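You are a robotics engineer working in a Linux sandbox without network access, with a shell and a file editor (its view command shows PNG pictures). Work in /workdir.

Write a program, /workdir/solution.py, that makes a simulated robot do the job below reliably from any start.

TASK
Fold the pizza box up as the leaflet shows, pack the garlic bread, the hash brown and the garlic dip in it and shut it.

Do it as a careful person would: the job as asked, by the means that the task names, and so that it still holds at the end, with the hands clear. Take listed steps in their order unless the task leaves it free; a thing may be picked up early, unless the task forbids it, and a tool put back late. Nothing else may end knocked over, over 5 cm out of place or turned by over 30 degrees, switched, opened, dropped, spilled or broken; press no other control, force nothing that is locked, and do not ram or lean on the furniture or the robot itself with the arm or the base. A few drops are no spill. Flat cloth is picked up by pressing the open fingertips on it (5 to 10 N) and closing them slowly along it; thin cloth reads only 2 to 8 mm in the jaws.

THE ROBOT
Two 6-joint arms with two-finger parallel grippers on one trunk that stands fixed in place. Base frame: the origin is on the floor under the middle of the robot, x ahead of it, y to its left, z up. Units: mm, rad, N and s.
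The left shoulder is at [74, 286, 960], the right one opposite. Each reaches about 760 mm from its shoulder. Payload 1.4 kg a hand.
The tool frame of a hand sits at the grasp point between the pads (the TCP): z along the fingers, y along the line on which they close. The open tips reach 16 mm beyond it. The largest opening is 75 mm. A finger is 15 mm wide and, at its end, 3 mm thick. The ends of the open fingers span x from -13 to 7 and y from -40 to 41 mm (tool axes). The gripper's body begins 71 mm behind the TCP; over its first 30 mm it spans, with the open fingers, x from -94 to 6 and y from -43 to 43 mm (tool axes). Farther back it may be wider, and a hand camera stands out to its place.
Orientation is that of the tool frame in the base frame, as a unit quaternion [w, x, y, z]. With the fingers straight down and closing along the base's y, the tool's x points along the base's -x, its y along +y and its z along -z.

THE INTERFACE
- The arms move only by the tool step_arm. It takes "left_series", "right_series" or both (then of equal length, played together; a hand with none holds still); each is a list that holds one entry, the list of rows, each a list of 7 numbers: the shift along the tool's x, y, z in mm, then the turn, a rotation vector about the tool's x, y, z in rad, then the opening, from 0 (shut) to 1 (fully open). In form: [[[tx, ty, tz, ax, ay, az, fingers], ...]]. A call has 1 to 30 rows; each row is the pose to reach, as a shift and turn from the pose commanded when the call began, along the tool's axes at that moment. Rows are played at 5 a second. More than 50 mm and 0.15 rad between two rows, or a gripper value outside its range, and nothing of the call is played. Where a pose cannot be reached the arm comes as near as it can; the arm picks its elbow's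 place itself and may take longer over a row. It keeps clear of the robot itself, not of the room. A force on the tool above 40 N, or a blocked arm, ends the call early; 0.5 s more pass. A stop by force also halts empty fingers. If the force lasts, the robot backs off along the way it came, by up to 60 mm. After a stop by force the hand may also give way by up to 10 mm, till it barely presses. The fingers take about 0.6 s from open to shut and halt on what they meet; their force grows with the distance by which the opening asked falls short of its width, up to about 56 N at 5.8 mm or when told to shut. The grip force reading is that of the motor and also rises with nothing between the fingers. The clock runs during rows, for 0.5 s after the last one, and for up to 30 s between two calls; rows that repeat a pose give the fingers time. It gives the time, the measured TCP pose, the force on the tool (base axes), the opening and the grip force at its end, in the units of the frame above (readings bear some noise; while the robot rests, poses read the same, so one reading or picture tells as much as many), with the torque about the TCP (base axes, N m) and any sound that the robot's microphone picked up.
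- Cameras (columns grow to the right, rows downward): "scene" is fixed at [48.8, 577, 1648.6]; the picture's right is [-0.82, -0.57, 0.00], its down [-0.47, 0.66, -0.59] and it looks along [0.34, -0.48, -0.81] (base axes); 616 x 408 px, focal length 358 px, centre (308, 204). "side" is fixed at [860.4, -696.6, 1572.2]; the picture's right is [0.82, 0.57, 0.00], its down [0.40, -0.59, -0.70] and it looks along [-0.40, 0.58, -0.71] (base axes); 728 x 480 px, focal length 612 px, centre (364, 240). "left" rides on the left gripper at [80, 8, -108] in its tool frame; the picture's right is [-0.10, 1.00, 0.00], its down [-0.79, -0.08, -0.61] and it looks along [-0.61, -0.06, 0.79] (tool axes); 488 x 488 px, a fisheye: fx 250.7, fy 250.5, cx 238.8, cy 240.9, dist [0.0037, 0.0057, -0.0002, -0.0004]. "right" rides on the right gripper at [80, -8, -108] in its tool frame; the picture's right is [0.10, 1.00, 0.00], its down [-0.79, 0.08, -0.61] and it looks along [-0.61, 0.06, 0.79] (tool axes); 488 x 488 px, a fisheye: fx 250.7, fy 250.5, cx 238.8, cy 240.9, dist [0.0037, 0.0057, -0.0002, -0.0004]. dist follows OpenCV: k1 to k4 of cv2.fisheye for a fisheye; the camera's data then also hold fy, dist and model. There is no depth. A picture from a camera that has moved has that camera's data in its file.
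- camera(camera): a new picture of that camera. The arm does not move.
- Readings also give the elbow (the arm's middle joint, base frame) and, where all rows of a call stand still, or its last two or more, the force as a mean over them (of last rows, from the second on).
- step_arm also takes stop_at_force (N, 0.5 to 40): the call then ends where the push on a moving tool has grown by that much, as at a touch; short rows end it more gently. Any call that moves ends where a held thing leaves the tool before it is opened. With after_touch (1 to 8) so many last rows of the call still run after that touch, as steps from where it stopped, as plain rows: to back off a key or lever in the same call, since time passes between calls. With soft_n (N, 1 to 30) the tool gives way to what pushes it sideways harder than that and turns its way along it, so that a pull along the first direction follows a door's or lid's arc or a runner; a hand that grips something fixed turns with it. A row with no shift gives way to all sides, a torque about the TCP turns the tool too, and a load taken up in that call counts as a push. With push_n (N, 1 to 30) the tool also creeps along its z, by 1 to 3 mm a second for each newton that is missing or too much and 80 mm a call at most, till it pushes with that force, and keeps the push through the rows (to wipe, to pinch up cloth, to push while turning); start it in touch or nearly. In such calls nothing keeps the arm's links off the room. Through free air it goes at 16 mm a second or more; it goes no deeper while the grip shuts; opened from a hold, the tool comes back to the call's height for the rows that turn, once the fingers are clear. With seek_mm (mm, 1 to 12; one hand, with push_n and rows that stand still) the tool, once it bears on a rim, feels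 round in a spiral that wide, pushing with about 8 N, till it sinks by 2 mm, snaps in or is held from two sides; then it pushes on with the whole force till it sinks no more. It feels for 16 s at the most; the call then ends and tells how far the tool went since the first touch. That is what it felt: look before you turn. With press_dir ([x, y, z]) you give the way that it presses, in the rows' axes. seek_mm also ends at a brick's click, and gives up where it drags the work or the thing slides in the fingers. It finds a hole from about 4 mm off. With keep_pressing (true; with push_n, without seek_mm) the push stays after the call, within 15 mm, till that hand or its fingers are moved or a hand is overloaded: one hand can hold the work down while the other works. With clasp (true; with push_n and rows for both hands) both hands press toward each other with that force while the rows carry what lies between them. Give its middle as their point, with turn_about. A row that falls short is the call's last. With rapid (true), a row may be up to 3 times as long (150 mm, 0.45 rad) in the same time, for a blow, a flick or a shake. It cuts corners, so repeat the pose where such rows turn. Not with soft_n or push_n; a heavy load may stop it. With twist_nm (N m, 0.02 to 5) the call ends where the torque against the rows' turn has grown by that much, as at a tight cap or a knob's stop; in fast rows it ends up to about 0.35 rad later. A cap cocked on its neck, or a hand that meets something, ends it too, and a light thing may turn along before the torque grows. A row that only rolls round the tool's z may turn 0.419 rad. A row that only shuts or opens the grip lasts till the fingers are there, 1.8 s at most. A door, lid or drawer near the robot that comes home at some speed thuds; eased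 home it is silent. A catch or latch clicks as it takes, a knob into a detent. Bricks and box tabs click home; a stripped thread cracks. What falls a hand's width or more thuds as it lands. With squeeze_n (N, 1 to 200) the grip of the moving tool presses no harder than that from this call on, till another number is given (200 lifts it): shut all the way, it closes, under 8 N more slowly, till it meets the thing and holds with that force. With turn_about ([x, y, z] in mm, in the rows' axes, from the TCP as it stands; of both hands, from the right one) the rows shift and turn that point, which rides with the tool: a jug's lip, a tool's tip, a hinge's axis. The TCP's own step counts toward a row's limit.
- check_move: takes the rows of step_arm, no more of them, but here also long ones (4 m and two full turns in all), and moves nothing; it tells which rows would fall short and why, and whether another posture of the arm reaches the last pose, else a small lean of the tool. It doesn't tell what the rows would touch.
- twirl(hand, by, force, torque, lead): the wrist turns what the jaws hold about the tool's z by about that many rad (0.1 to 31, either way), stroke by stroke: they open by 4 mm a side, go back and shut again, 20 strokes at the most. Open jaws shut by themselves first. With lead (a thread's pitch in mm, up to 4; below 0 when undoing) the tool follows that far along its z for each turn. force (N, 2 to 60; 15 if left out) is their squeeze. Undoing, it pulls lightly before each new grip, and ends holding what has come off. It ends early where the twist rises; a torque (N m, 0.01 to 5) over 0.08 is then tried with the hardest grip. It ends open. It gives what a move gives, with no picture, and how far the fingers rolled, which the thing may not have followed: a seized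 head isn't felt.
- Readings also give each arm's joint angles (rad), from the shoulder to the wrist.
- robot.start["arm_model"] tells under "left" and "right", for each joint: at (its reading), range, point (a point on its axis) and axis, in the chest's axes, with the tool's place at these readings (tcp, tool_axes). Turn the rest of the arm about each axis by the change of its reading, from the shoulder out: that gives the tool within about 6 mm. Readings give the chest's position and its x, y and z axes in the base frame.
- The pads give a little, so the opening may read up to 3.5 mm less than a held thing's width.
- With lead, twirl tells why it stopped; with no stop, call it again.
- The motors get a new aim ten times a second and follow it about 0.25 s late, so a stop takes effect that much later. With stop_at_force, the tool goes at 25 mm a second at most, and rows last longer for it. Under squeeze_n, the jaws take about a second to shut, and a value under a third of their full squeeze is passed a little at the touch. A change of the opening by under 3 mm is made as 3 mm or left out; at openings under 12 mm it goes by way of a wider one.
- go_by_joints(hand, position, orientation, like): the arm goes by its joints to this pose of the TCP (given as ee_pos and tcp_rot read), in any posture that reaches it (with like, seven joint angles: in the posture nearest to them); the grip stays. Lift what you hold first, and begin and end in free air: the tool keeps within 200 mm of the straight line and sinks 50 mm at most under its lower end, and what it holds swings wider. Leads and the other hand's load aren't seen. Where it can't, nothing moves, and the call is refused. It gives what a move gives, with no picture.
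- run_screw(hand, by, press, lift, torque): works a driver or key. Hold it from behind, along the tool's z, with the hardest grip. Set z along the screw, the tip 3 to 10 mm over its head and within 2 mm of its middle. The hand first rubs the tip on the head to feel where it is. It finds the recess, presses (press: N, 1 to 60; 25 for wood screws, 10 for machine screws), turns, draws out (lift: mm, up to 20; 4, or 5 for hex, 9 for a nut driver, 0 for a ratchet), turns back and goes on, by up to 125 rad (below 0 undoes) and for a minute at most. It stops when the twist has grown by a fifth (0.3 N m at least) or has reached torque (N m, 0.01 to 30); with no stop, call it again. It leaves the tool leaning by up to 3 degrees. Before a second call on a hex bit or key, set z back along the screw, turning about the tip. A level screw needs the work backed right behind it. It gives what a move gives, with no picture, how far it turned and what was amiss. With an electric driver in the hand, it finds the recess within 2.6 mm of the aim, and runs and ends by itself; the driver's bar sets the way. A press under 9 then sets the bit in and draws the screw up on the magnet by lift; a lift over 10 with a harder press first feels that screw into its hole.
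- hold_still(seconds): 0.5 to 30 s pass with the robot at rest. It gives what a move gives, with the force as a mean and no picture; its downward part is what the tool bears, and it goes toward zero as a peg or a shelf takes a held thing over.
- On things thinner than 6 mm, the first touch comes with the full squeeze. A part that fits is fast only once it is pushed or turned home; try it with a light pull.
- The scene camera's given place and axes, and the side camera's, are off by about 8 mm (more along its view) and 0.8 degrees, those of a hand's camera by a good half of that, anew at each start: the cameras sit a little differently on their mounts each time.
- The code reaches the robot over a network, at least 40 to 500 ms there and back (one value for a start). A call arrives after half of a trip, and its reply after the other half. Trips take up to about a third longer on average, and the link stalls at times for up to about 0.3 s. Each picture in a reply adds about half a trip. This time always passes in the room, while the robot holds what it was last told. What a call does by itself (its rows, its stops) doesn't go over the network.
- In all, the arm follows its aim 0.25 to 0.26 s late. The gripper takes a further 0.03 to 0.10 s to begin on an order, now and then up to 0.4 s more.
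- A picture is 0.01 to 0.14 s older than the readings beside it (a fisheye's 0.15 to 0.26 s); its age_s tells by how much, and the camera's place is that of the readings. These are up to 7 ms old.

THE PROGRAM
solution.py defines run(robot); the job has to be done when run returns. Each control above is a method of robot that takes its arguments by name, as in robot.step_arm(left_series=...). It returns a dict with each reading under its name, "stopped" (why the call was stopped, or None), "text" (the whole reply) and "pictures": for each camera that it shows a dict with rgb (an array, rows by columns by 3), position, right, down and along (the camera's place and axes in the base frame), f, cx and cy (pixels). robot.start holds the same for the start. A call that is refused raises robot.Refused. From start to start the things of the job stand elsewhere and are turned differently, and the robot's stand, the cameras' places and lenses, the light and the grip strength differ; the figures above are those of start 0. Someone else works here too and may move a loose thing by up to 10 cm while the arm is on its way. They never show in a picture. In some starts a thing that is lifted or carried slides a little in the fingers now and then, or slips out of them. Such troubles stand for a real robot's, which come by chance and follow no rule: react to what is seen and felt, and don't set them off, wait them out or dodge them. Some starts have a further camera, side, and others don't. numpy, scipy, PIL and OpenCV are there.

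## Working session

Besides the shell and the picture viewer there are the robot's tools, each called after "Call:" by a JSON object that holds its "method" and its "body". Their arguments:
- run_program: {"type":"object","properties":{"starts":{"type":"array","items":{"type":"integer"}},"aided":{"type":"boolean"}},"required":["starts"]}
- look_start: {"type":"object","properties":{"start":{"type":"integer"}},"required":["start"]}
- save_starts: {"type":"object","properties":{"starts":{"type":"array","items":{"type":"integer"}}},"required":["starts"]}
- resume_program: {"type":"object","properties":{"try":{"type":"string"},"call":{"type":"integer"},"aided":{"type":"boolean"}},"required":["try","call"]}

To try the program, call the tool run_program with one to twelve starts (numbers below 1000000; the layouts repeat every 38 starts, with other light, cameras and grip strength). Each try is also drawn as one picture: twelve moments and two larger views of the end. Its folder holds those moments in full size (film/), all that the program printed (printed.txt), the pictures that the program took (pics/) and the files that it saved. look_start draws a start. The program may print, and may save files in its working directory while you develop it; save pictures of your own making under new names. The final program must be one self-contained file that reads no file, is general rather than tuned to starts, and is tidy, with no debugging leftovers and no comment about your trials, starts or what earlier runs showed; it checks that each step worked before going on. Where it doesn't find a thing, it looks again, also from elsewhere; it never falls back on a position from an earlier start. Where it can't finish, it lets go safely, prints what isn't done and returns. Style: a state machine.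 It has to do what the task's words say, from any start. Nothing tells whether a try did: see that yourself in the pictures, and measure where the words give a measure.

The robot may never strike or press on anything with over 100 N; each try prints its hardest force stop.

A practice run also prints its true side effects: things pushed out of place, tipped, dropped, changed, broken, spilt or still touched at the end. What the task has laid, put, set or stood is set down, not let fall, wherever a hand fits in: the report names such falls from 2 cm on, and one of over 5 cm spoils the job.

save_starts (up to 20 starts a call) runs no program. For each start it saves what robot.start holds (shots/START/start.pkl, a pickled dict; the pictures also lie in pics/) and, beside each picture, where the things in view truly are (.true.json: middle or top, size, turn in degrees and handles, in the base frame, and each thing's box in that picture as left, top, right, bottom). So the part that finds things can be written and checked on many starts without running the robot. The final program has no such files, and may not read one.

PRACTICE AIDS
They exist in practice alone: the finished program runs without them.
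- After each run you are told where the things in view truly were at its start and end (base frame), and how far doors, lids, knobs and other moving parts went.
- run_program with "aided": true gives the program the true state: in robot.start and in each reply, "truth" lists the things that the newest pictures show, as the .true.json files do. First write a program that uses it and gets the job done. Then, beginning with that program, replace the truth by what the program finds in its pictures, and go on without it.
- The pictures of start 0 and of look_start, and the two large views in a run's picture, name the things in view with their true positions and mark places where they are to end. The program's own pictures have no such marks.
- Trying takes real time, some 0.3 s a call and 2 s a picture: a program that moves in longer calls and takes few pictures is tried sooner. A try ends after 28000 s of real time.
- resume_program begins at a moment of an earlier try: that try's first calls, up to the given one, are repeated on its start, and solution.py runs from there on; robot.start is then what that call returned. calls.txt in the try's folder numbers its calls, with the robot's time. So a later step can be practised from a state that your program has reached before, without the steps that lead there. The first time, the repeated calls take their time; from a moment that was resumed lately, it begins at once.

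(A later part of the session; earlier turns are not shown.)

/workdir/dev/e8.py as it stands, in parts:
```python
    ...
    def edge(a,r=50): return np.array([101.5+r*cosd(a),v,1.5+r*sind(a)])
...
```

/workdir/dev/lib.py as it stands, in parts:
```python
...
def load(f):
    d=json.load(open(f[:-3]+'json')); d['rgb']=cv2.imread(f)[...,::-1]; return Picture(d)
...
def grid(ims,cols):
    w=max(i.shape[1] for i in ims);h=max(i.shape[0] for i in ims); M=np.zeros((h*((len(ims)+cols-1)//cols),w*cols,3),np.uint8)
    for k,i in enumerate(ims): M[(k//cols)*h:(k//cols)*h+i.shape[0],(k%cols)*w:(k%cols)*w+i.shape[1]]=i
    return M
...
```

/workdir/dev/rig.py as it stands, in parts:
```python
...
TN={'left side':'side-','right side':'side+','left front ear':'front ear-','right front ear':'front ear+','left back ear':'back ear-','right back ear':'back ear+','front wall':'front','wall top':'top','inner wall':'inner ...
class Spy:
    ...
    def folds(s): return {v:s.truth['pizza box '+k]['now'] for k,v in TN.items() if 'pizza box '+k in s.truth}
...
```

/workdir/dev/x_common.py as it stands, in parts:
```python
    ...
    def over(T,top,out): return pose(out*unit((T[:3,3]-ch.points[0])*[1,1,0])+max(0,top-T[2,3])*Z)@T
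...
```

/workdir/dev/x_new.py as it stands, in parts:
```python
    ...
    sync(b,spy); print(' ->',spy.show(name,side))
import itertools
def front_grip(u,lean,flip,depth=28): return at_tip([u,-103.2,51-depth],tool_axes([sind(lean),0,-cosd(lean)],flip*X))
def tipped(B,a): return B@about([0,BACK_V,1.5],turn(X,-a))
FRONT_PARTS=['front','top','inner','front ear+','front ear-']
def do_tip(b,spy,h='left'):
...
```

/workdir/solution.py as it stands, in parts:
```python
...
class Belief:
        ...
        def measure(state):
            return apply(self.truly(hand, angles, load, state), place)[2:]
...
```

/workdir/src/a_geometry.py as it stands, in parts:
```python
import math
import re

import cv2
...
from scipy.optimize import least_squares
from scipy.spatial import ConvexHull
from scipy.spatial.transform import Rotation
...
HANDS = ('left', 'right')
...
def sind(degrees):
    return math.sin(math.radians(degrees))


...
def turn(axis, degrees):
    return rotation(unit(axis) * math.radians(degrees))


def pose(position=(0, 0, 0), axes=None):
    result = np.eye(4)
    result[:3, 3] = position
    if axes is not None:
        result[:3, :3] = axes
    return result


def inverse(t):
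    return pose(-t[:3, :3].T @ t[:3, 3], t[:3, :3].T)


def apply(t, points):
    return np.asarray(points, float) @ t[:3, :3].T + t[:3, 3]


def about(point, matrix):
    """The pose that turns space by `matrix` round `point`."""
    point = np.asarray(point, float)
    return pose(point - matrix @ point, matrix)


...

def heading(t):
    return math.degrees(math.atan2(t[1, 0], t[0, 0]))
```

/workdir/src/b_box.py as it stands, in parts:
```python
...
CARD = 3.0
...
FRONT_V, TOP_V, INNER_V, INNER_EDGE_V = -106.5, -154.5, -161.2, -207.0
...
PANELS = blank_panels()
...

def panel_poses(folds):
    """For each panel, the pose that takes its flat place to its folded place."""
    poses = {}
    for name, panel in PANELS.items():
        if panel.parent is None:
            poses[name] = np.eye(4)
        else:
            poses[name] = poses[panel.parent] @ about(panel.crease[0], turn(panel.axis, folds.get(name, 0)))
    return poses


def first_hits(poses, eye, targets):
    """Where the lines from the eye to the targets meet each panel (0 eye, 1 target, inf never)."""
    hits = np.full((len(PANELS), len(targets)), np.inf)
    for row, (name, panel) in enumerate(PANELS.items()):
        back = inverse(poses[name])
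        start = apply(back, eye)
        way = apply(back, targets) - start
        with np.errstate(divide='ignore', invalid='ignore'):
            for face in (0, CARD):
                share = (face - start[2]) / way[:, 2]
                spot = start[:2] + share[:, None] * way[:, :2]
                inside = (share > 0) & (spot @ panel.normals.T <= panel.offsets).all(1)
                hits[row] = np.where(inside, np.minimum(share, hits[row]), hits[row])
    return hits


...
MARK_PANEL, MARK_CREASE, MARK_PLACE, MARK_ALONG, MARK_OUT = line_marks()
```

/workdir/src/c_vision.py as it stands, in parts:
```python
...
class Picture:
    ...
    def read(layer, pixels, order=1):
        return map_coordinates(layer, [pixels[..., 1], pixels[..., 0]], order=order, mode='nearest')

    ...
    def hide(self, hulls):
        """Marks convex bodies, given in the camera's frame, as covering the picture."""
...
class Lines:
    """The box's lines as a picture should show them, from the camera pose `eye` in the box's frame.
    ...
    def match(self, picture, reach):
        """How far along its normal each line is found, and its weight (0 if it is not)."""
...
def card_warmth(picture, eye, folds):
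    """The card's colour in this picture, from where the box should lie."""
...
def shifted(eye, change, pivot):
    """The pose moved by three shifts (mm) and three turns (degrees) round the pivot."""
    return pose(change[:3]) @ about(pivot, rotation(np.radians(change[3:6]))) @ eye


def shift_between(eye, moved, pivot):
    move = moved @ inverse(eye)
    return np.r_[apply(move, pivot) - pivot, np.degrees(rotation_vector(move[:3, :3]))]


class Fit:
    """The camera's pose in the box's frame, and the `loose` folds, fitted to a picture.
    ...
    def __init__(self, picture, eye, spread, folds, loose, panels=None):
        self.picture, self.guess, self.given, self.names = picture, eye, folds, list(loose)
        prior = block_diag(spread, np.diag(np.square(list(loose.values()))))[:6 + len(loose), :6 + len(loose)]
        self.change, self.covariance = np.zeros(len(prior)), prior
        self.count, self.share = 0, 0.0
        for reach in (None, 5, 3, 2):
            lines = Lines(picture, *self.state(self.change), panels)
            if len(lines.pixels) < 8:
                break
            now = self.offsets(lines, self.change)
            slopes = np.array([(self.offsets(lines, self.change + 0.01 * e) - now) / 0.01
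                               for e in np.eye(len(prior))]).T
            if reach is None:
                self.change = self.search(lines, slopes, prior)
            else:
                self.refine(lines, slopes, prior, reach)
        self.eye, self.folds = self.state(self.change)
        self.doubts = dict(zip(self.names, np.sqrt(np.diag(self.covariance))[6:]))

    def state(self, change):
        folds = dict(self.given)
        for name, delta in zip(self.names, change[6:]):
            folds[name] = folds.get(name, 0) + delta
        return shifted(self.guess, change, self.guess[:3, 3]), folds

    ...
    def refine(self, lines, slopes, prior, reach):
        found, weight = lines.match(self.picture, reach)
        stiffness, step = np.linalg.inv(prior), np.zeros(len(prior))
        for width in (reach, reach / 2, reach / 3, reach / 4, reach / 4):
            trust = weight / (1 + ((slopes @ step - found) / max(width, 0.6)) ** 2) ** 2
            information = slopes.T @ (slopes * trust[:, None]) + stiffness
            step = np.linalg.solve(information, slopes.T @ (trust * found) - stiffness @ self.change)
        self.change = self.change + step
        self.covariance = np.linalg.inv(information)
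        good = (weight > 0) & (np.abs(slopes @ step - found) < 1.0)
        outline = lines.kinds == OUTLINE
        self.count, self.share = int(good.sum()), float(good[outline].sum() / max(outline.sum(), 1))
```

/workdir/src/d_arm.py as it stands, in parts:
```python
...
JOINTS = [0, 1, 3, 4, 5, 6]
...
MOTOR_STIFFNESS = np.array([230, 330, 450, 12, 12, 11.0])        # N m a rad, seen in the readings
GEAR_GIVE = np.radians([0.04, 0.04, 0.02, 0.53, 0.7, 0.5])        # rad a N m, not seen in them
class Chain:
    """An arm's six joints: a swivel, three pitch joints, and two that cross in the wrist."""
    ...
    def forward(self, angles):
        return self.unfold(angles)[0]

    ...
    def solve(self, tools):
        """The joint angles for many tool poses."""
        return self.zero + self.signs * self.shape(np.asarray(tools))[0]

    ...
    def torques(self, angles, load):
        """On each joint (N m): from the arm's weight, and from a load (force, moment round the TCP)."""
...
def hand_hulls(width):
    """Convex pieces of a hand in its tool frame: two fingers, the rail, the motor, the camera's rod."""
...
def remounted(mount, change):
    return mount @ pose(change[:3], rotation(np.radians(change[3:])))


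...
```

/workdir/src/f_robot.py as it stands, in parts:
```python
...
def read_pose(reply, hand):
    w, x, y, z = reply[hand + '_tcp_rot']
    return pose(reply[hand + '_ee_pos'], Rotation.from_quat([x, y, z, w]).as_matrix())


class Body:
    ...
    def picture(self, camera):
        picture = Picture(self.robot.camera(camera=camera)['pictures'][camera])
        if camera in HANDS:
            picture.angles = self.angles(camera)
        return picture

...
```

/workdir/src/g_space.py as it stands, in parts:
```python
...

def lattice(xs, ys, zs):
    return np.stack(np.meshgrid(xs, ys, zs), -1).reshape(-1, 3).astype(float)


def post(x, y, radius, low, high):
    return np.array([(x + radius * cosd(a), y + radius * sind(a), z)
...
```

```bash
cd /workdir; python3 - <<'P'
import re
def sub(f,a,b,n=1):
    s=open(f).read(); assert a in s,(f,a); open(f,'w').write(s.replace(a,b) if n==0 else s.replace(a,b,n))
sub('src/a_geometry.py','import math\nimport re\n','import itertools\nimport math\nimport re\n')
sub('src/a_geometry.py','from scipy.spatial import ConvexHull','from scipy.spatial import ConvexHull, cKDTree')
sub('src/a_geometry.py','''def heading(t):
    return math.degrees(math.atan2(t[1, 0], t[0, 0]))
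''','''def heading(t):
    return math.degrees(math.atan2(t[1, 0], t[0, 0]))


def backed(tool, distance):
    return tool @ pose([0, 0, -distance])


def raised(tool, height):
    return pose([0, 0, height]) @ tool


def lattice(xs, ys, zs):
    return np.stack(np.meshgrid(xs, ys, zs), -1).reshape(-1, 3).astype(float)


def shares(count):
    """So many even steps from 0 (left out) to 1."""
    return np.linspace(0, 1, math.ceil(max(count, 1)) + 1)[1:]


def mix(a, b, share):
    return a + (b - a) * min(share, 1)
''')
sub('src/g_space.py','''def lattice(xs, ys, zs):
    return np.stack(np.meshgrid(xs, ys, zs), -1).reshape(-1, 3).astype(float)


''','')
sub('src/b_box.py','''def first_hits(''','''def panel_pose(name, folds):
    panel = PANELS[name]
    if panel.parent is None:
        return np.eye(4)
    return panel_pose(panel.parent, folds) @ about(panel.crease[0], turn(panel.axis, folds.get(name, 0)))


def first_hits(''')
s=open('src/b_box.py').read()
a=s.index('def panel_poses'); b=s.index('def panel_pose(name'); c=s.index('def first_hits')
s=s[:a]+'''def panel_pose(name, folds):
    """The pose that takes a panel's flat place to its folded place."""
    panel = PANELS[name]
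    if panel.parent is None:
        return np.eye(4)
    return panel_pose(panel.parent, folds) @ about(panel.crease[0], turn(panel.axis, folds.get(name, 0)))


def panel_poses(folds):
    return {name: panel_pose(name, folds) for name in PANELS}


'''+s[c:]
open('src/b_box.py','w').write(s)
sub('src/c_vision.py','''        self.count, self.share = 0, 0.0
''','''        self.count, self.share, self.panels, self.good = 0, 0.0, np.zeros(0, int), np.zeros(0, bool)
''')
sub('src/c_vision.py','''        self.count, self.share = int(good.sum()), float(good[outline].sum() / max(outline.sum(), 1))
''','''        self.count, self.share = int(good.sum()), float(good[outline].sum() / max(outline.sum(), 1))
        self.panels, self.good, self.kinds = MARK_PANEL[lines.chosen], good, lines.kinds
''')
P
cat > src/e_belief.py <<'E'


# --------------------------------------------------------------------------
# What is known: the box's place and folds, and the errors of arms and cameras
# --------------------------------------------------------------------------

TABLE = 740.0
NO_LOAD = np.zeros(6)


def placed(x, y, yaw, tilt=0.0, roll=0.0, rise=0.0):
    """The box's pose on the table; with a tilt, it stands on its front edge."""
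    return pose([x, y, TABLE + rise + (CARD / 2 - FRONT_V) * sind(tilt)], turn(Z, yaw) @ turn(X, tilt) @ turn(Y, roll))


class Belief:
    """A Kalman filter.  The table's top is the reference; all else is measured against the box on it."""

    ARM = [8, 8, 8, 1, 1, 1.5, 1, 1, 2.5, 2.5, 2.5]        # the foot's shift and tilt, the joints' offsets
    MOUNT = [5, 5, 5, 0.3, 0.3, 0.3]
    FIXED = [10, 10, 14, 0.8, 0.8, 0.8]
    SPREADS = {'box': [0] * 6, 'left arm': ARM, 'right arm': ARM, 'left': MOUNT, 'right': MOUNT,
               'scene': FIXED, 'side': FIXED}
    NOISE = np.diag(np.square([0.6, 0.6, 0.6, 0.12, 0.12, 0.12]))

    def __init__(self, chains):
        self.chains = chains
        ends = np.cumsum([len(spread) for spread in self.SPREADS.values()])
        self.parts = {name: slice(end - len(spread), end) for (name, spread), end in zip(self.SPREADS.items(), ends)}
        self.state = np.zeros(ends[-1])
        self.covariance = np.diag(np.concatenate(list(self.SPREADS.values())) ** 2)
        self.folds = dict.fromkeys(list(PANELS)[1:], 0.0)
        self.doubts = dict.fromkeys(self.folds, 0.2)

    def part(self, name, state=None):
        return (self.state if state is None else state)[self.parts[name]]

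    def reset(self, name, values, covariance):
        part = self.parts[name]
        self.state[part] = values
        self.covariance[part, :] = self.covariance[:, part] = 0
        self.covariance[part, part] = covariance

    def loosen(self, name, spread):
        part = self.parts[name]
        self.covariance[part, part] += np.diag(np.square(spread, dtype=float))

    def expect_box(self, place, spread=8.0):
        """Takes the box to be about at (x, y, yaw), flat, or in a hand at (x, y, yaw, tilt, roll, rise)."""
        held = len(place) > 3
        self.reset('box', [*place, 0, 0, 0][:6], np.diag(np.square([spread, spread, spread / 4, *[2.0 * held] * 3])))

    def expect_folds(self, folds, doubt=5.0):
        self.folds = {**self.folds, **folds}
        self.doubts.update(dict.fromkeys(folds, doubt))

    def place(self):
        return tuple(self.part('box')[:3])

    def box(self, state=None):
        return placed(*self.part('box', state))

    def foot(self, hand, state=None):
        errors = self.part(hand + ' arm', state)
        return shifted(np.eye(4), np.r_[errors[:5], 0], self.chains[hand].points[0])

    def joint_errors(self, hand, angles, load, state=None):
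        sag = GEAR_GIVE * sum(self.chains[hand].torques(angles, load))
        return np.radians(self.part(hand + ' arm', state)[5:]) + sag

    def truly(self, hand, angles, load=NO_LOAD, state=None):
        """The pose that takes what is read at these joint angles to where it truly is."""
        chain = self.chains[hand]
        bent = chain.forward(angles + self.joint_errors(hand, angles, load, state))
        return self.foot(hand, state) @ bent @ inverse(chain.forward(angles))

    def order(self, hand, tool, push=NO_LOAD):
        """The pose to command, so that the tool is truly at `tool` while it exerts the load `push`."""
        chain = self.chains[hand]
        angles = chain.solve([inverse(self.foot(hand)) @ tool])[0]
        give = chain.torques(angles, push)[1] / MOTOR_STIFFNESS
        return chain.forward(angles - self.joint_errors(hand, angles, -push) + give)

    def camera(self, picture, state=None):
        """Where the camera truly was."""
        eye = remounted(picture.eye, self.part(picture.camera, state))
        if picture.camera in HANDS:
            eye = self.truly(picture.camera, picture.angles, state=state) @ eye
        return eye

    def slopes(self, measure, names):
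        now = measure(self.state)
        slopes = np.zeros((len(now), len(self.state)))
        for name in names:
            for k in range(self.parts[name].start, self.parts[name].stop):
                slopes[:, k] = (measure(self.state + 0.01 * np.eye(len(self.state))[k]) - now) / 0.01
        return slopes

    def fit(self, picture, folds):
        """Fits the box to a picture, beginning at these folds; `accept` then takes the result over."""
        def eye(state=None):
            return inverse(self.box(state)) @ self.camera(picture, state)

        guess = eye()
        slopes = self.slopes(lambda state: shift_between(guess, eye(state), guess[:3, 3]),
                             ['box', picture.camera] + [picture.camera + ' arm'] * (picture.camera in HANDS))
        spread = slopes @ self.covariance @ slopes.T + self.NOISE
        picture.card_warmth = card_warmth(picture, guess, folds)
        fit = Fit(picture, guess, spread, folds, self.doubts)
        fit.gain = self.covariance @ slopes.T @ np.linalg.inv(spread)
        fit.learnt = spread - fit.covariance[:6, :6]
        return fit

    def accept(self, fit):
        self.state += fit.gain @ fit.change[:6]
        self.covariance -= fit.gain @ fit.learnt @ fit.gain.T
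        self.covariance = (self.covariance + self.covariance.T) / 2
        self.folds = fit.folds
        self.doubts = {name: max(doubt, np.clip(abs(self.folds[name]) / 4, 0.2, 2.0)) for name, doubt in fit.doubts.items()}
E
cat > dev/t_fit.py <<'E'
import sys
exec(open('/workdir/dev/lib.py').read())
rng=np.random.default_rng(int(sys.argv[1])); sig=float(sys.argv[2]); rows=[]
for r in sys.argv[3:]:
    D=pickle.load(open(f'/workdir/runs/{r}/log.pkl','rb')); C=[e for e in D['log'] if e['name']=='camera']
    P=sorted(f for f in glob.glob(f'/workdir/runs/{r}/pics/*.png') if not f.split('/')[-1].startswith('000'))[-len(C):]
    ch={k:Chain(D['model'][k],np.array([0,0,960.])) for k in HANDS}
    for e,f in zip(C,P):
        h=e['kw']['camera']; assert h in f
        if h not in HANDS or e['n']<10: continue
        b=Belief(ch); n=len(e['state'])-3; b.state[6:]=e['state'][3:]; b.covariance[6:,6:]=e['cov'][3:,3:]
        if b.covariance[b.parts[h+' arm'],b.parts[h+' arm']][-1,-1]>1: continue
        T={v:e['true']['pizza box '+k]['now'] for k,v in TN.items()}; t=e['true']['pizza box']; tp=np.array([*t['centre'][:2],t['yaw']])
        if t['tilt']>2 and not 17.5<t['tilt']<21: continue
        pl=tp+rng.normal(size=3)*[5,5,1.3]
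        b.expect_box([*pl,t['tilt'],0,0] if t['tilt']>2 else pl,7)
        for k,v in T.items():
            if abs(v)>3: b.expect_folds({k:v+rng.normal()*sig},sig*1.2)
        p=load(f); p.camera=h; p.angles=np.array(e['last'][h+'_joint angles'])[JOINTS]
        mount=inverse(read_pose(e['last'],h))@p.eye; back=inverse(remounted(mount,b.part(h))); p.hide([apply(back,x) for x in hand_hulls(e['last'][h+'_gripper_width'])[:6]])
        t0=time.time(); F=b.fit(p,b.folds); dt=time.time()-t0; b.accept(F)
        err=b.part('box')[:3]-tp
        bad={k:'%.0f±%.1f'%(F.folds[k]-v,F.doubts[k]) for k,v in T.items() if abs(F.folds[k]-v)>max(3,2.5*F.doubts[k])}
        print(r[:3],e['n'],h[0],F.count,'%.2f %.2f'%(F.share,F.good.mean() if len(F.good) else 0),err,'%.1fs'%dt,bad)
        rows.append((F.count,F.share,*err))
E
python3 dev/t_fit.py 0 4 045_start35 051_start35 052_start35 057_start35 058_start35 059_start35 060_start35 2>&1 | cut -c1-200
```

```text
Traceback (most recent call last):
  File "/workdir/dev/t_fit.py", line 13, in <module>
    T={v:e['true']['pizza box '+k]['now'] for k,v in TN.items()}; t=e['true']['pizza box']; tp=np.array([*t['centre'][:2],t['yaw']])
         ~~~~~~~~~^^^^^^^^^^^^^^^^
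KeyError: 'pizza box lid flap'
```

```bash
cd /workdir; sed -i "s/T={v:e\['true'\]\['pizza box '+k\]\['now'\] for k,v in TN.items()}/T={v:e['true'].get('pizza box '+k,{}).get('now',0) for k,v in TN.items()}/" dev/t_fit.py; python3 dev/t_fit.py 0 4 045_start35 051_start35 052_start35 057_start35 058_start35 059_start35 060_start35 2>&1 | cut -c1-200
```

```text
045 12 l 270 0.76 0.78 [-1.6 -0.3 -0.5] 0.2s {}
045 14 l 208 0.73 0.73 [-0.7 -0.4 -0.2] 0.2s {}
045 18 l 190 0.70 0.73 [-1.2  0.2  0.3] 0.2s {}
045 20 l 114 0.61 0.69 [0.4 0.8 0.2] 0.1s {}
045 24 l 98 0.71 0.65 [-0.   0.8 -0.3] 0.1s {}
045 26 l 193 0.82 0.76 [-0.2 -0.9 -0.2] 0.2s {}
045 31 l 167 0.86 0.73 [0.4 0.4 0.5] 0.1s {}
045 33 l 116 0.55 0.64 [ 0.5 -0.6  0.3] 0.1s {}
045 38 l 88 0.61 0.62 [-0.1 -1.4 -0.3] 0.1s {}
045 40 l 188 0.70 0.63 [ 0.5  0.7 -0.3] 0.2s {}
045 47 l 184 0.78 0.63 [ 0.3 -1.2 -0.3] 0.2s {}
045 49 l 115 0.69 0.49 [-0.5  0.1 -0.6] 0.2s {'side+': '4±1.4'}
045 56 l 122 0.61 0.51 [ 3.1 -0.7  0.2] 0.2s {'side-': '-3±0.6'}
045 58 l 180 0.64 0.61 [ 0.5 -0.6  0.5] 0.2s {}
045 63 l 156 0.37 0.63 [ 0.7 -1.2 -0.1] 0.2s {'front ear-': '5±1.7', 'front ear+': '-4±0.8'}
045 65 l 116 0.61 0.59 [ 1.5 -0.3 -0.1] 0.1s {}
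045 70 l 170 0.57 0.56 [ 0.5 -1.9  0.4] 0.2s {'side-': '4±1.0'}
045 72 l 164 0.59 0.66 [-0.8  0.   0.2] 0.2s {}
045 77 l 183 0.58 0.61 [0.4 0.6 0.6] 0.2s {'side-': '8±2.0', 'front ear-': '9±2.2'}
045 79 l 145 0.56 0.61 [-1.9 -0.6 -0.1] 0.1s {}
045 84 l 220 0.58 0.58 [ 0.2  0.7 -0.2] 0.2s {'side+': '4±1.1'}
045 90 r 228 0.68 0.56 [0.9 2.9 0.1] 0.2s {}
045 92 r 218 0.65 0.59 [0.8 2.7 0.2] 0.2s {}
045 94 r 225 0.61 0.53 [-0.5  1.3  0.2] 0.2s {}
045 97 l 148 0.77 0.57 [-0.8  0.6 -0.3] 0.2s {'back ear+': '4±0.9'}
045 100 l 132 0.65 0.51 [ 0.2 -1.3 -0.8] 0.2s {}
045 102 l 140 0.55 0.52 [ 1.7  1.1 -0.2] 0.1s {}
045 113 r 231 0.64 0.50 [ 4.2 -0.6 -0.3] 0.2s {}
045 116 l 190 0.72 0.51 [-0.6  0.5 -0.1] 0.2s {'back ear+': '9±3.1'}
045 120 l 108 0.75 0.46 [ 1.5 -1.   0.1] 0.2s {'front ear+': '9±2.3'}
045 122 l 164 0.82 0.60 [0.2 1.8 0.4] 0.2s {}
045 125 l 133 0.70 0.59 [ 0.6 -1.5 -0.2] 0.2s {'front ear-': '4±1.1'}
051 117 r 129 0.70 0.51 [ 1.8  4.7 -0.7] 0.2s {}
051 122 r 166 0.61 0.49 [ 4.2  2.  -0.5] 0.2s {}
052 124 l 135 0.76 0.70 [ 1.4 -2.  -0.2] 0.1s {'side+': '3±0.9'}
052 127 r 101 0.61 0.36 [2.4 1.3 0.3] 0.2s {}
052 129 r 137 0.49 0.40 [-0.7  1.3  0.8] 0.2s {'front ear-': '-4±1.6', 'front ear+': '-6±1.1', 'inner': '-15±4.7'}
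052 131 r 80 0.49 0.38 [-2.2 -2.4  0.2] 0.2s {}
052 133 r 92 0.86 0.53 [-1.3  0.4  0. ] 0.1s {}
052 137 r 168 0.76 0.58 [-1.4  1.6  0.6] 0.2s {}
057 147 l 94 0.74 0.63 [0.7 0.3 0.5] 0.1s {'side+': '3±0.9'}
057 153 l 102 0.72 0.68 [-0.8 -0.8  0.5] 0.1s {'side+': '4±0.9'}
057 155 l 147 0.83 0.71 [ 0.6 -0.3  0.7] 0.2s {'side+': '3±0.7'}
057 159 r 86 0.40 0.39 [ 0.3  2.4 -0.1] 0.2s {}
057 164 r 71 0.27 0.26 [-4.   3.3  0.8] 0.1s {'front': '9±2.2', 'back': '-7±1.9'}
057 166 r 76 0.31 0.31 [-1.  -0.6  0. ] 0.2s {'back': '9±0.4'}
058 155 l 109 0.39 0.46 [0.5 0.2 0.9] 0.2s {'front ear-': '7±1.5'}
058 160 r 109 0.79 0.51 [ 1.7  0.3 -0.4] 0.2s {}
058 166 r 40 0.24 0.22 [-0.7  0.2  0.7] 0.1s {}
058 168 r 54 0.42 0.21 [-1.  -3.9 -1. ] 0.2s {'inner': '-16±4.8'}
059 172 r 120 0.43 0.45 [ 1.8  0.5 -0.5] 0.2s {}
059 178 r 62 0.73 0.48 [ 4.2 -1.8  0.2] 0.2s {}
059 180 r 61 0.51 0.32 [ 4.3 -5.6  1.1] 0.1s {'side+': '-8±3.1'}
059 185 l 115 0.47 0.55 [1.9 0.4 0.6] 0.2s {'side+': '3±0.9'}
059 187 l 132 0.61 0.49 [ 1.  -3.8  0.5] 0.2s {}
059 193 l 125 0.62 0.59 [-0.9 -2.8 -0.2] 0.2s {'side+': '4±1.2'}
059 196 r 44 0.64 0.46 [ 0.9  2.9 -0. ] 0.1s {}
059 199 r 82 0.35 0.38 [-0.9 -1.  -0.2] 0.2s {'front ear+': '-4±1.6'}
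059 201 r 89 0.54 0.40 [ 0.5 -0.9  0. ] 0.2s {'front ear-': '4±1.6', 'front ear+': '5±1.8', 'back ear-': '8±3.2'}
059 203 r 58 0.79 0.56 [1.3 0.6 0.3] 0.2s {}
059 206 r 83 0.77 0.43 [-0.1  1.7 -0.3] 0.2s {}
059 208 r 97 0.67 0.50 [-1.2  2.6  0.2] 0.1s {}
059 210 r 17 0.55 0.27 [ 1.6  2.9 -0. ] 0.1s {'front': '-6±1.2'}
059 213 r 114 0.66 0.42 [-1.   0.9  0.1] 0.2s {}
059 215 r 125 0.62 0.48 [-1.3  1.2  0.1] 0.2s {}
059 217 r 125 0.62 0.43 [ 0.6 -1.4 -0.3] 0.2s {'front': '11±0.5', 'wing+': '4±1.1'}
059 220 l 110 0.41 0.37 [1.9 2.1 0.7] 0.2s {}
059 222 l 123 0.68 0.52 [-0.4 -2.8 -0.3] 0.2s {}
060 217 r 176 0.58 0.39 [ 2.6 -0.  -0.2] 0.2s {'front ear+': '-4±0.9'}
060 222 r 102 0.31 0.28 [-1. -3. -0.] 0.2s {'side+': '6±1.5', 'front ear-': '-5±0.9', 'back': '9±1.8', 'wing-': '-8±1.6'}
060 224 r 99 0.34 0.29 [-0.9 -3.  -0.2] 0.2s {'side+': '6±1.7', 'front ear-': '-6±0.9', 'front ear+': '-4±1.4'}
060 226 r 67 0.51 0.39 [ 0.5 -3.8 -0.1] 0.1s {'front ear+': '-6±0.9'}
060 228 r 88 0.67 0.58 [ 0.6 -1.2  0.1] 0.1s {'front ear-': '-4±0.7', 'back': '6±1.4', 'lid': '-7±1.6'}
060 230 r 90 0.48 0.49 [ 0.5 -1.5 -0.1] 0.2s {'front ear-': '-6±1.0', 'back': '4±0.9', 'lid': '-4±1.2'}
060 232 r 146 0.56 0.62 [4.2 1.3 0. ] 0.2s {}
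060 235 r 126 0.57 0.48 [ 5.4  0.4 -0.1] 0.2s {'side+': '6±1.3'}
060 238 r 130 0.68 0.54 [ 4.1  1.1 -0.3] 0.2s {'side+': '4±1.4'}
```

```bash
cd /workdir; cat > dev/cases.py <<'E'
exec(open('/workdir/dev/lib.py').read())
def cases(runs):
  for r in runs:
    D=pickle.load(open(f'/workdir/runs/{r}/log.pkl','rb')); C=[e for e in D['log'] if e['name']=='camera']
    P=sorted(f for f in glob.glob(f'/workdir/runs/{r}/pics/*.png') if not f.split('/')[-1].startswith('000'))[-len(C):]
    ch={k:Chain(D['model'][k],np.array([0,0,960.])) for k in HANDS}
    for e,f in zip(C,P):
        h=e['kw']['camera']; assert h in f
        if h not in HANDS or e['n']<10: continue
        b=Belief(ch); b.state[6:]=e['state'][3:]; b.covariance[6:,6:]=e['cov'][3:,3:]
        if b.covariance[b.parts[h+' arm'],b.parts[h+' arm']][-1,-1]>1: continue
        T={v:e['true'].get('pizza box '+k,{}).get('now',0) for k,v in TN.items()}; t=e['true']['pizza box']; tp=np.array([*t['centre'][:2],t['yaw']])
        if t['tilt']>2 and not 17.5<t['tilt']<21: continue
        p=load(f); p.camera=h; p.angles=np.array(e['last'][h+'_joint angles'])[JOINTS]
        mount=inverse(read_pose(e['last'],h))@p.eye; back=inverse(remounted(mount,b.part(h))); p.hide([apply(back,x) for x in hand_hulls(e['last'][h+'_gripper_width'])[:6]])
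        yield r[:3],e['n'],b,p,T,tp,t['tilt']
E
cat > dev/t_over.py <<'E'
exec(open('/workdir/dev/cases.py').read())
want=[tuple(a.split('@')) for a in sys.argv[1:]]; ims=[]
for r,n,b,p,T,tp,tilt in cases(sorted({glob.glob('/workdir/runs/'+w[0]+'*35')[0].split('/')[-1] for w in want})):
    if (r,str(n)) not in want: continue
    b.expect_box([*tp,tilt,0,0] if tilt>2 else tp,1.5); b.expect_folds(T,0.2); F=b.fit(p,b.folds)
    s=2; I=cv2.resize(p.rgb[...,::-1].astype(np.uint8),None,fx=s,fy=s,interpolation=cv2.INTER_CUBIC); L=Lines(p,F.eye,F.folds); found,w=L.match(p,3)
    for q,k,f,ww in zip(L.pixels,L.kinds,found,w): cv2.circle(I,tuple(int(v) for v in ((q+.5)*s-.5)*8),12,(0,255,0) if ww and abs(f)<1 else (255,0,0) if ww else (0,0,255),-1,cv2.LINE_AA,3)
    ims.append(I); print(r,n,F.count,F.change[:6])
cv2.imwrite('/workdir/view/a.png',grid(ims,2))
E
python3 dev/t_over.py 045@113 059@217 060@217 051@117
```

```text
045 113 215 [-0.8 -0.7  0.1  0.1  0.2  0.5]
051 117 137 [-0.9 -1.1 -1.1 -0.3  0.   0.2]
059 217 81 [-1.8  1.4 -0.1 -0.   0.1  0.2]
060 217 132 [-1.4 -0.8 -0.4 -0.   0.1  0.1]
```

View /workdir/view/a.png

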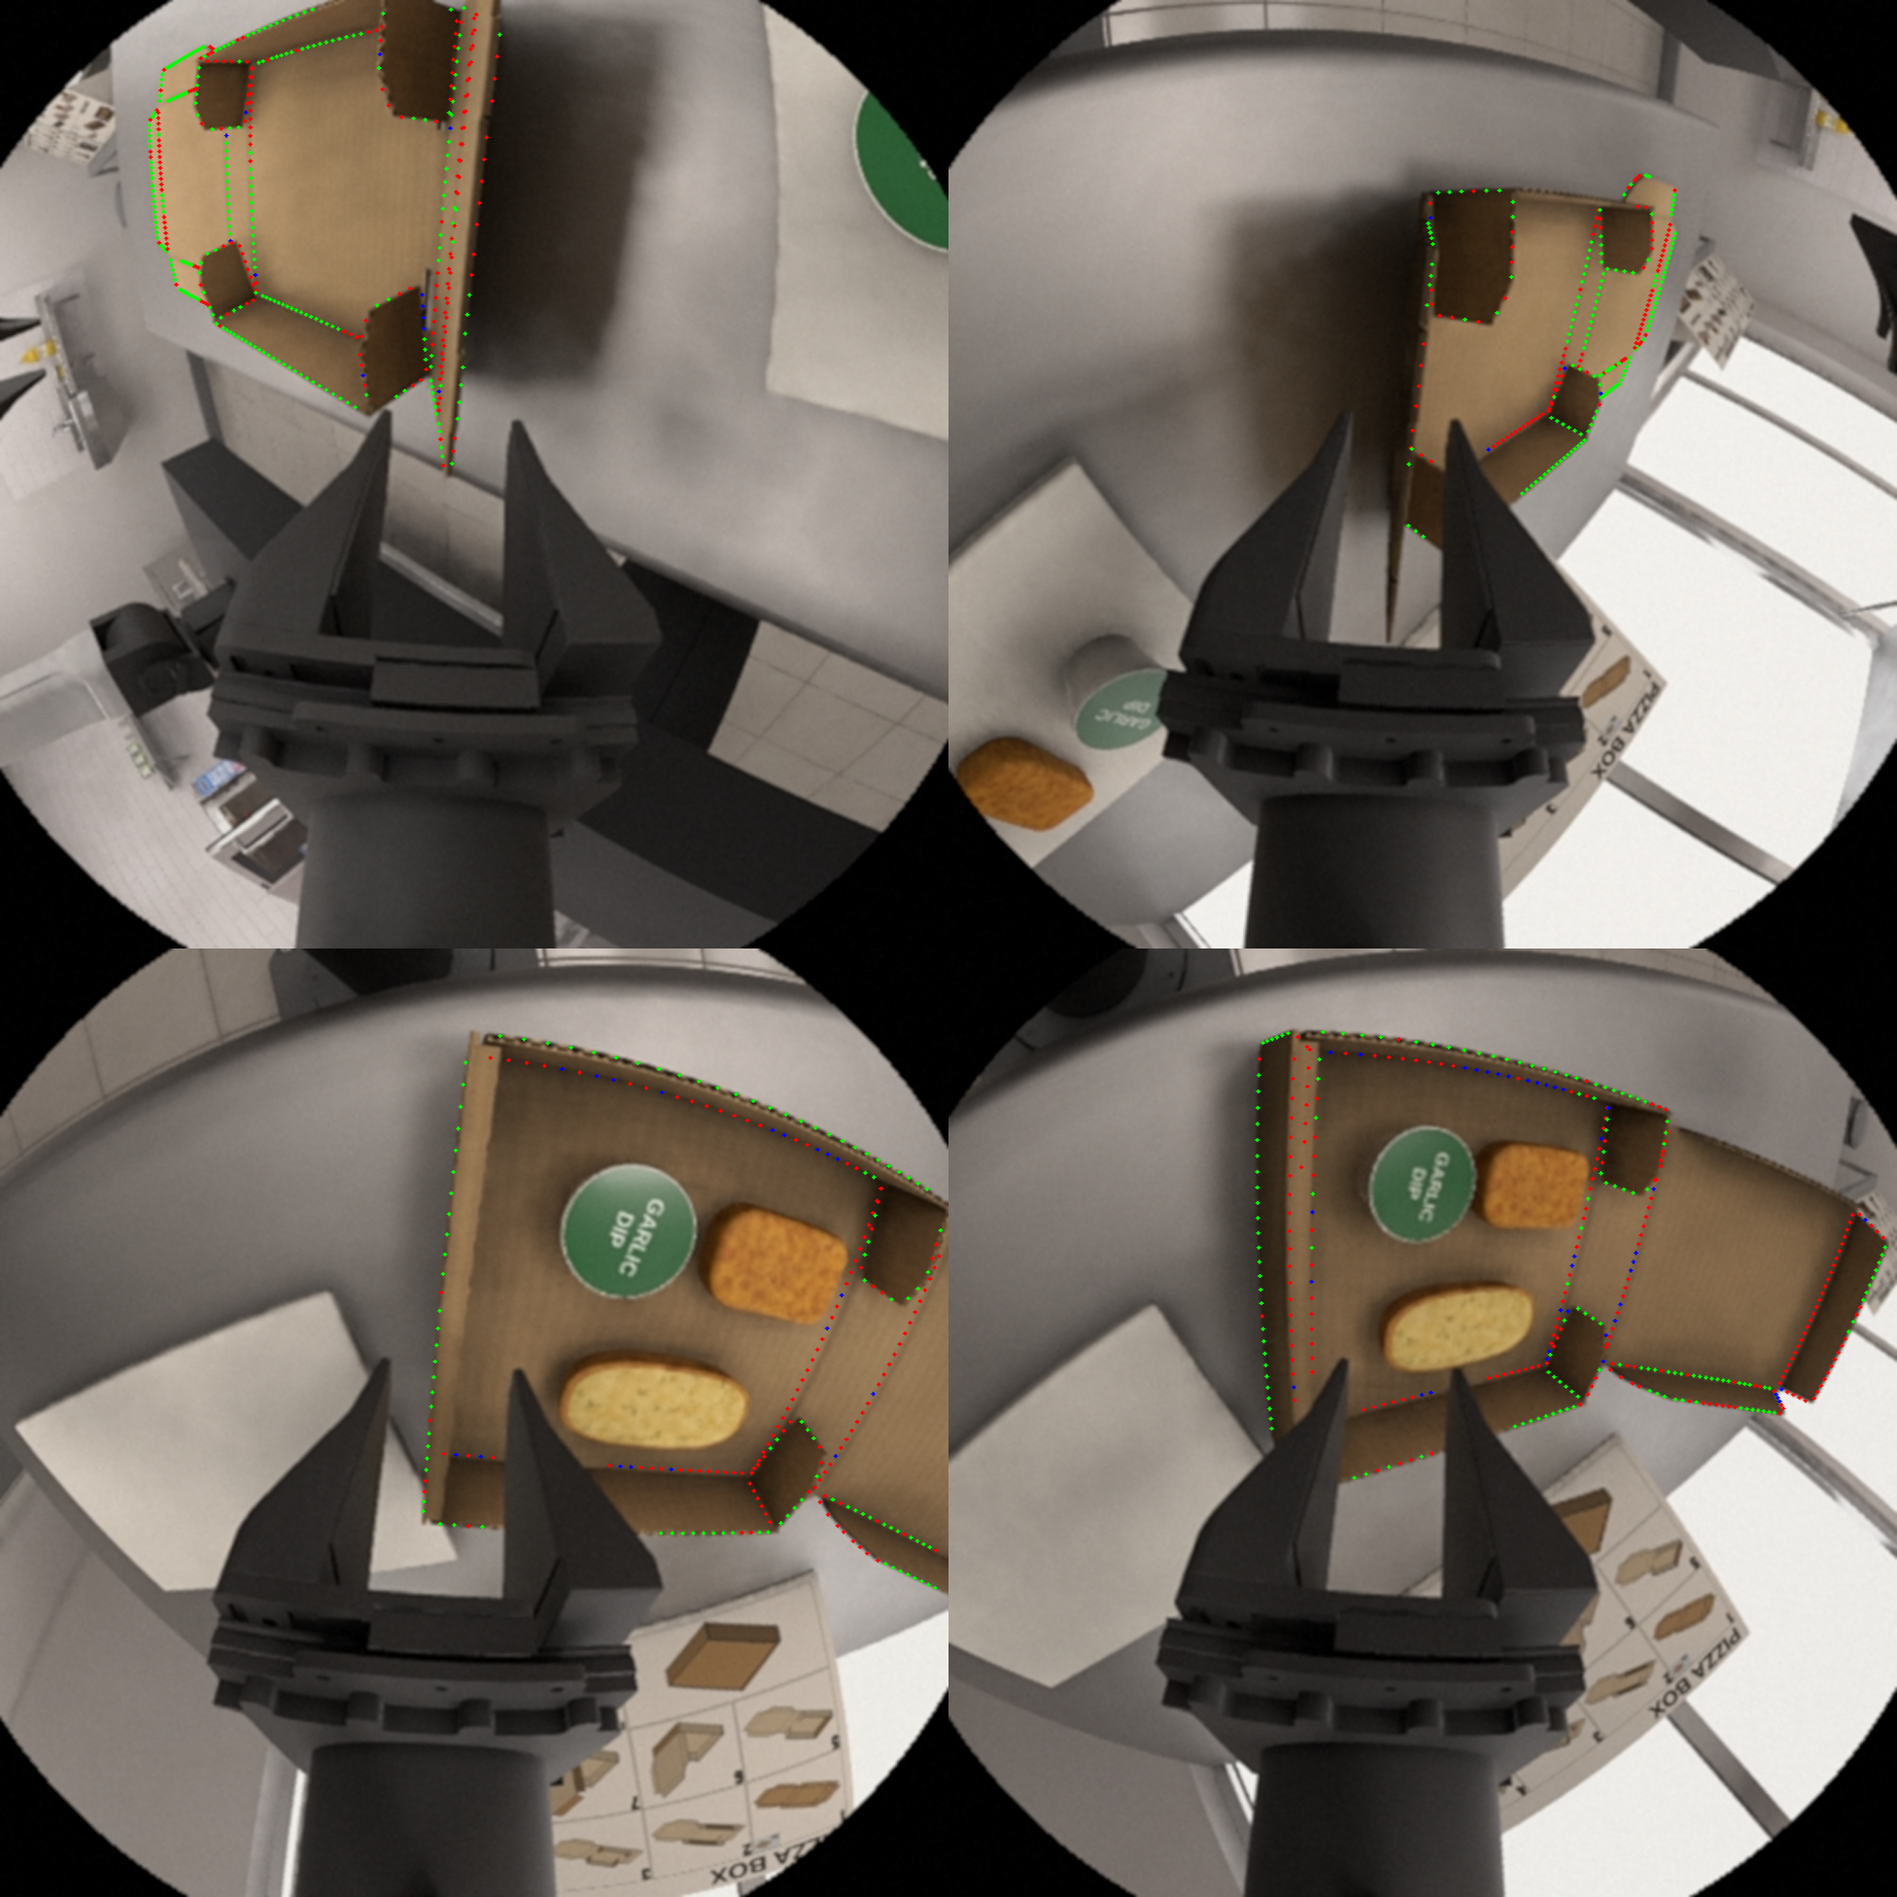

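```bash
cd /workdir; cat > dev/t_zoom.py <<'E'
exec(open('/workdir/dev/cases.py').read())
want={('060','217'):[(150,30),(330,130)],('051','117'):[(215,85),(200,190)],('057','147'):[(100,60),(300,60)]}; ims=[]
for r,n,b,p,T,tp,tilt in cases(['060_start35','051_start35','057_start35']):
    if (r,str(n)) not in want: continue
    b.expect_box(tp,1.5); b.expect_folds(T,0.2); F=b.fit(p,b.folds); L=Lines(p,F.eye,F.folds)
    for x,y in want[r,str(n)]:
        s=5; w=100; I=cv2.resize((255*(p.rgb[y:y+w,x:x+w,::-1]/255)**.7).astype(np.uint8),None,fx=s,fy=s,interpolation=cv2.INTER_CUBIC)
        for q,k in zip(L.pixels,L.kinds): cv2.circle(I,tuple(int(v) for v in ((q-[x,y]+.5)*s-.5)*8),10,[(0,0,255),(0,255,0),(255,0,0)][k],-1,cv2.LINE_AA,3)
        ims.append(I)
cv2.imwrite('/workdir/view/a.png',grid(ims,3))
E
python3 dev/t_zoom.py
```

```text
(no output)
```

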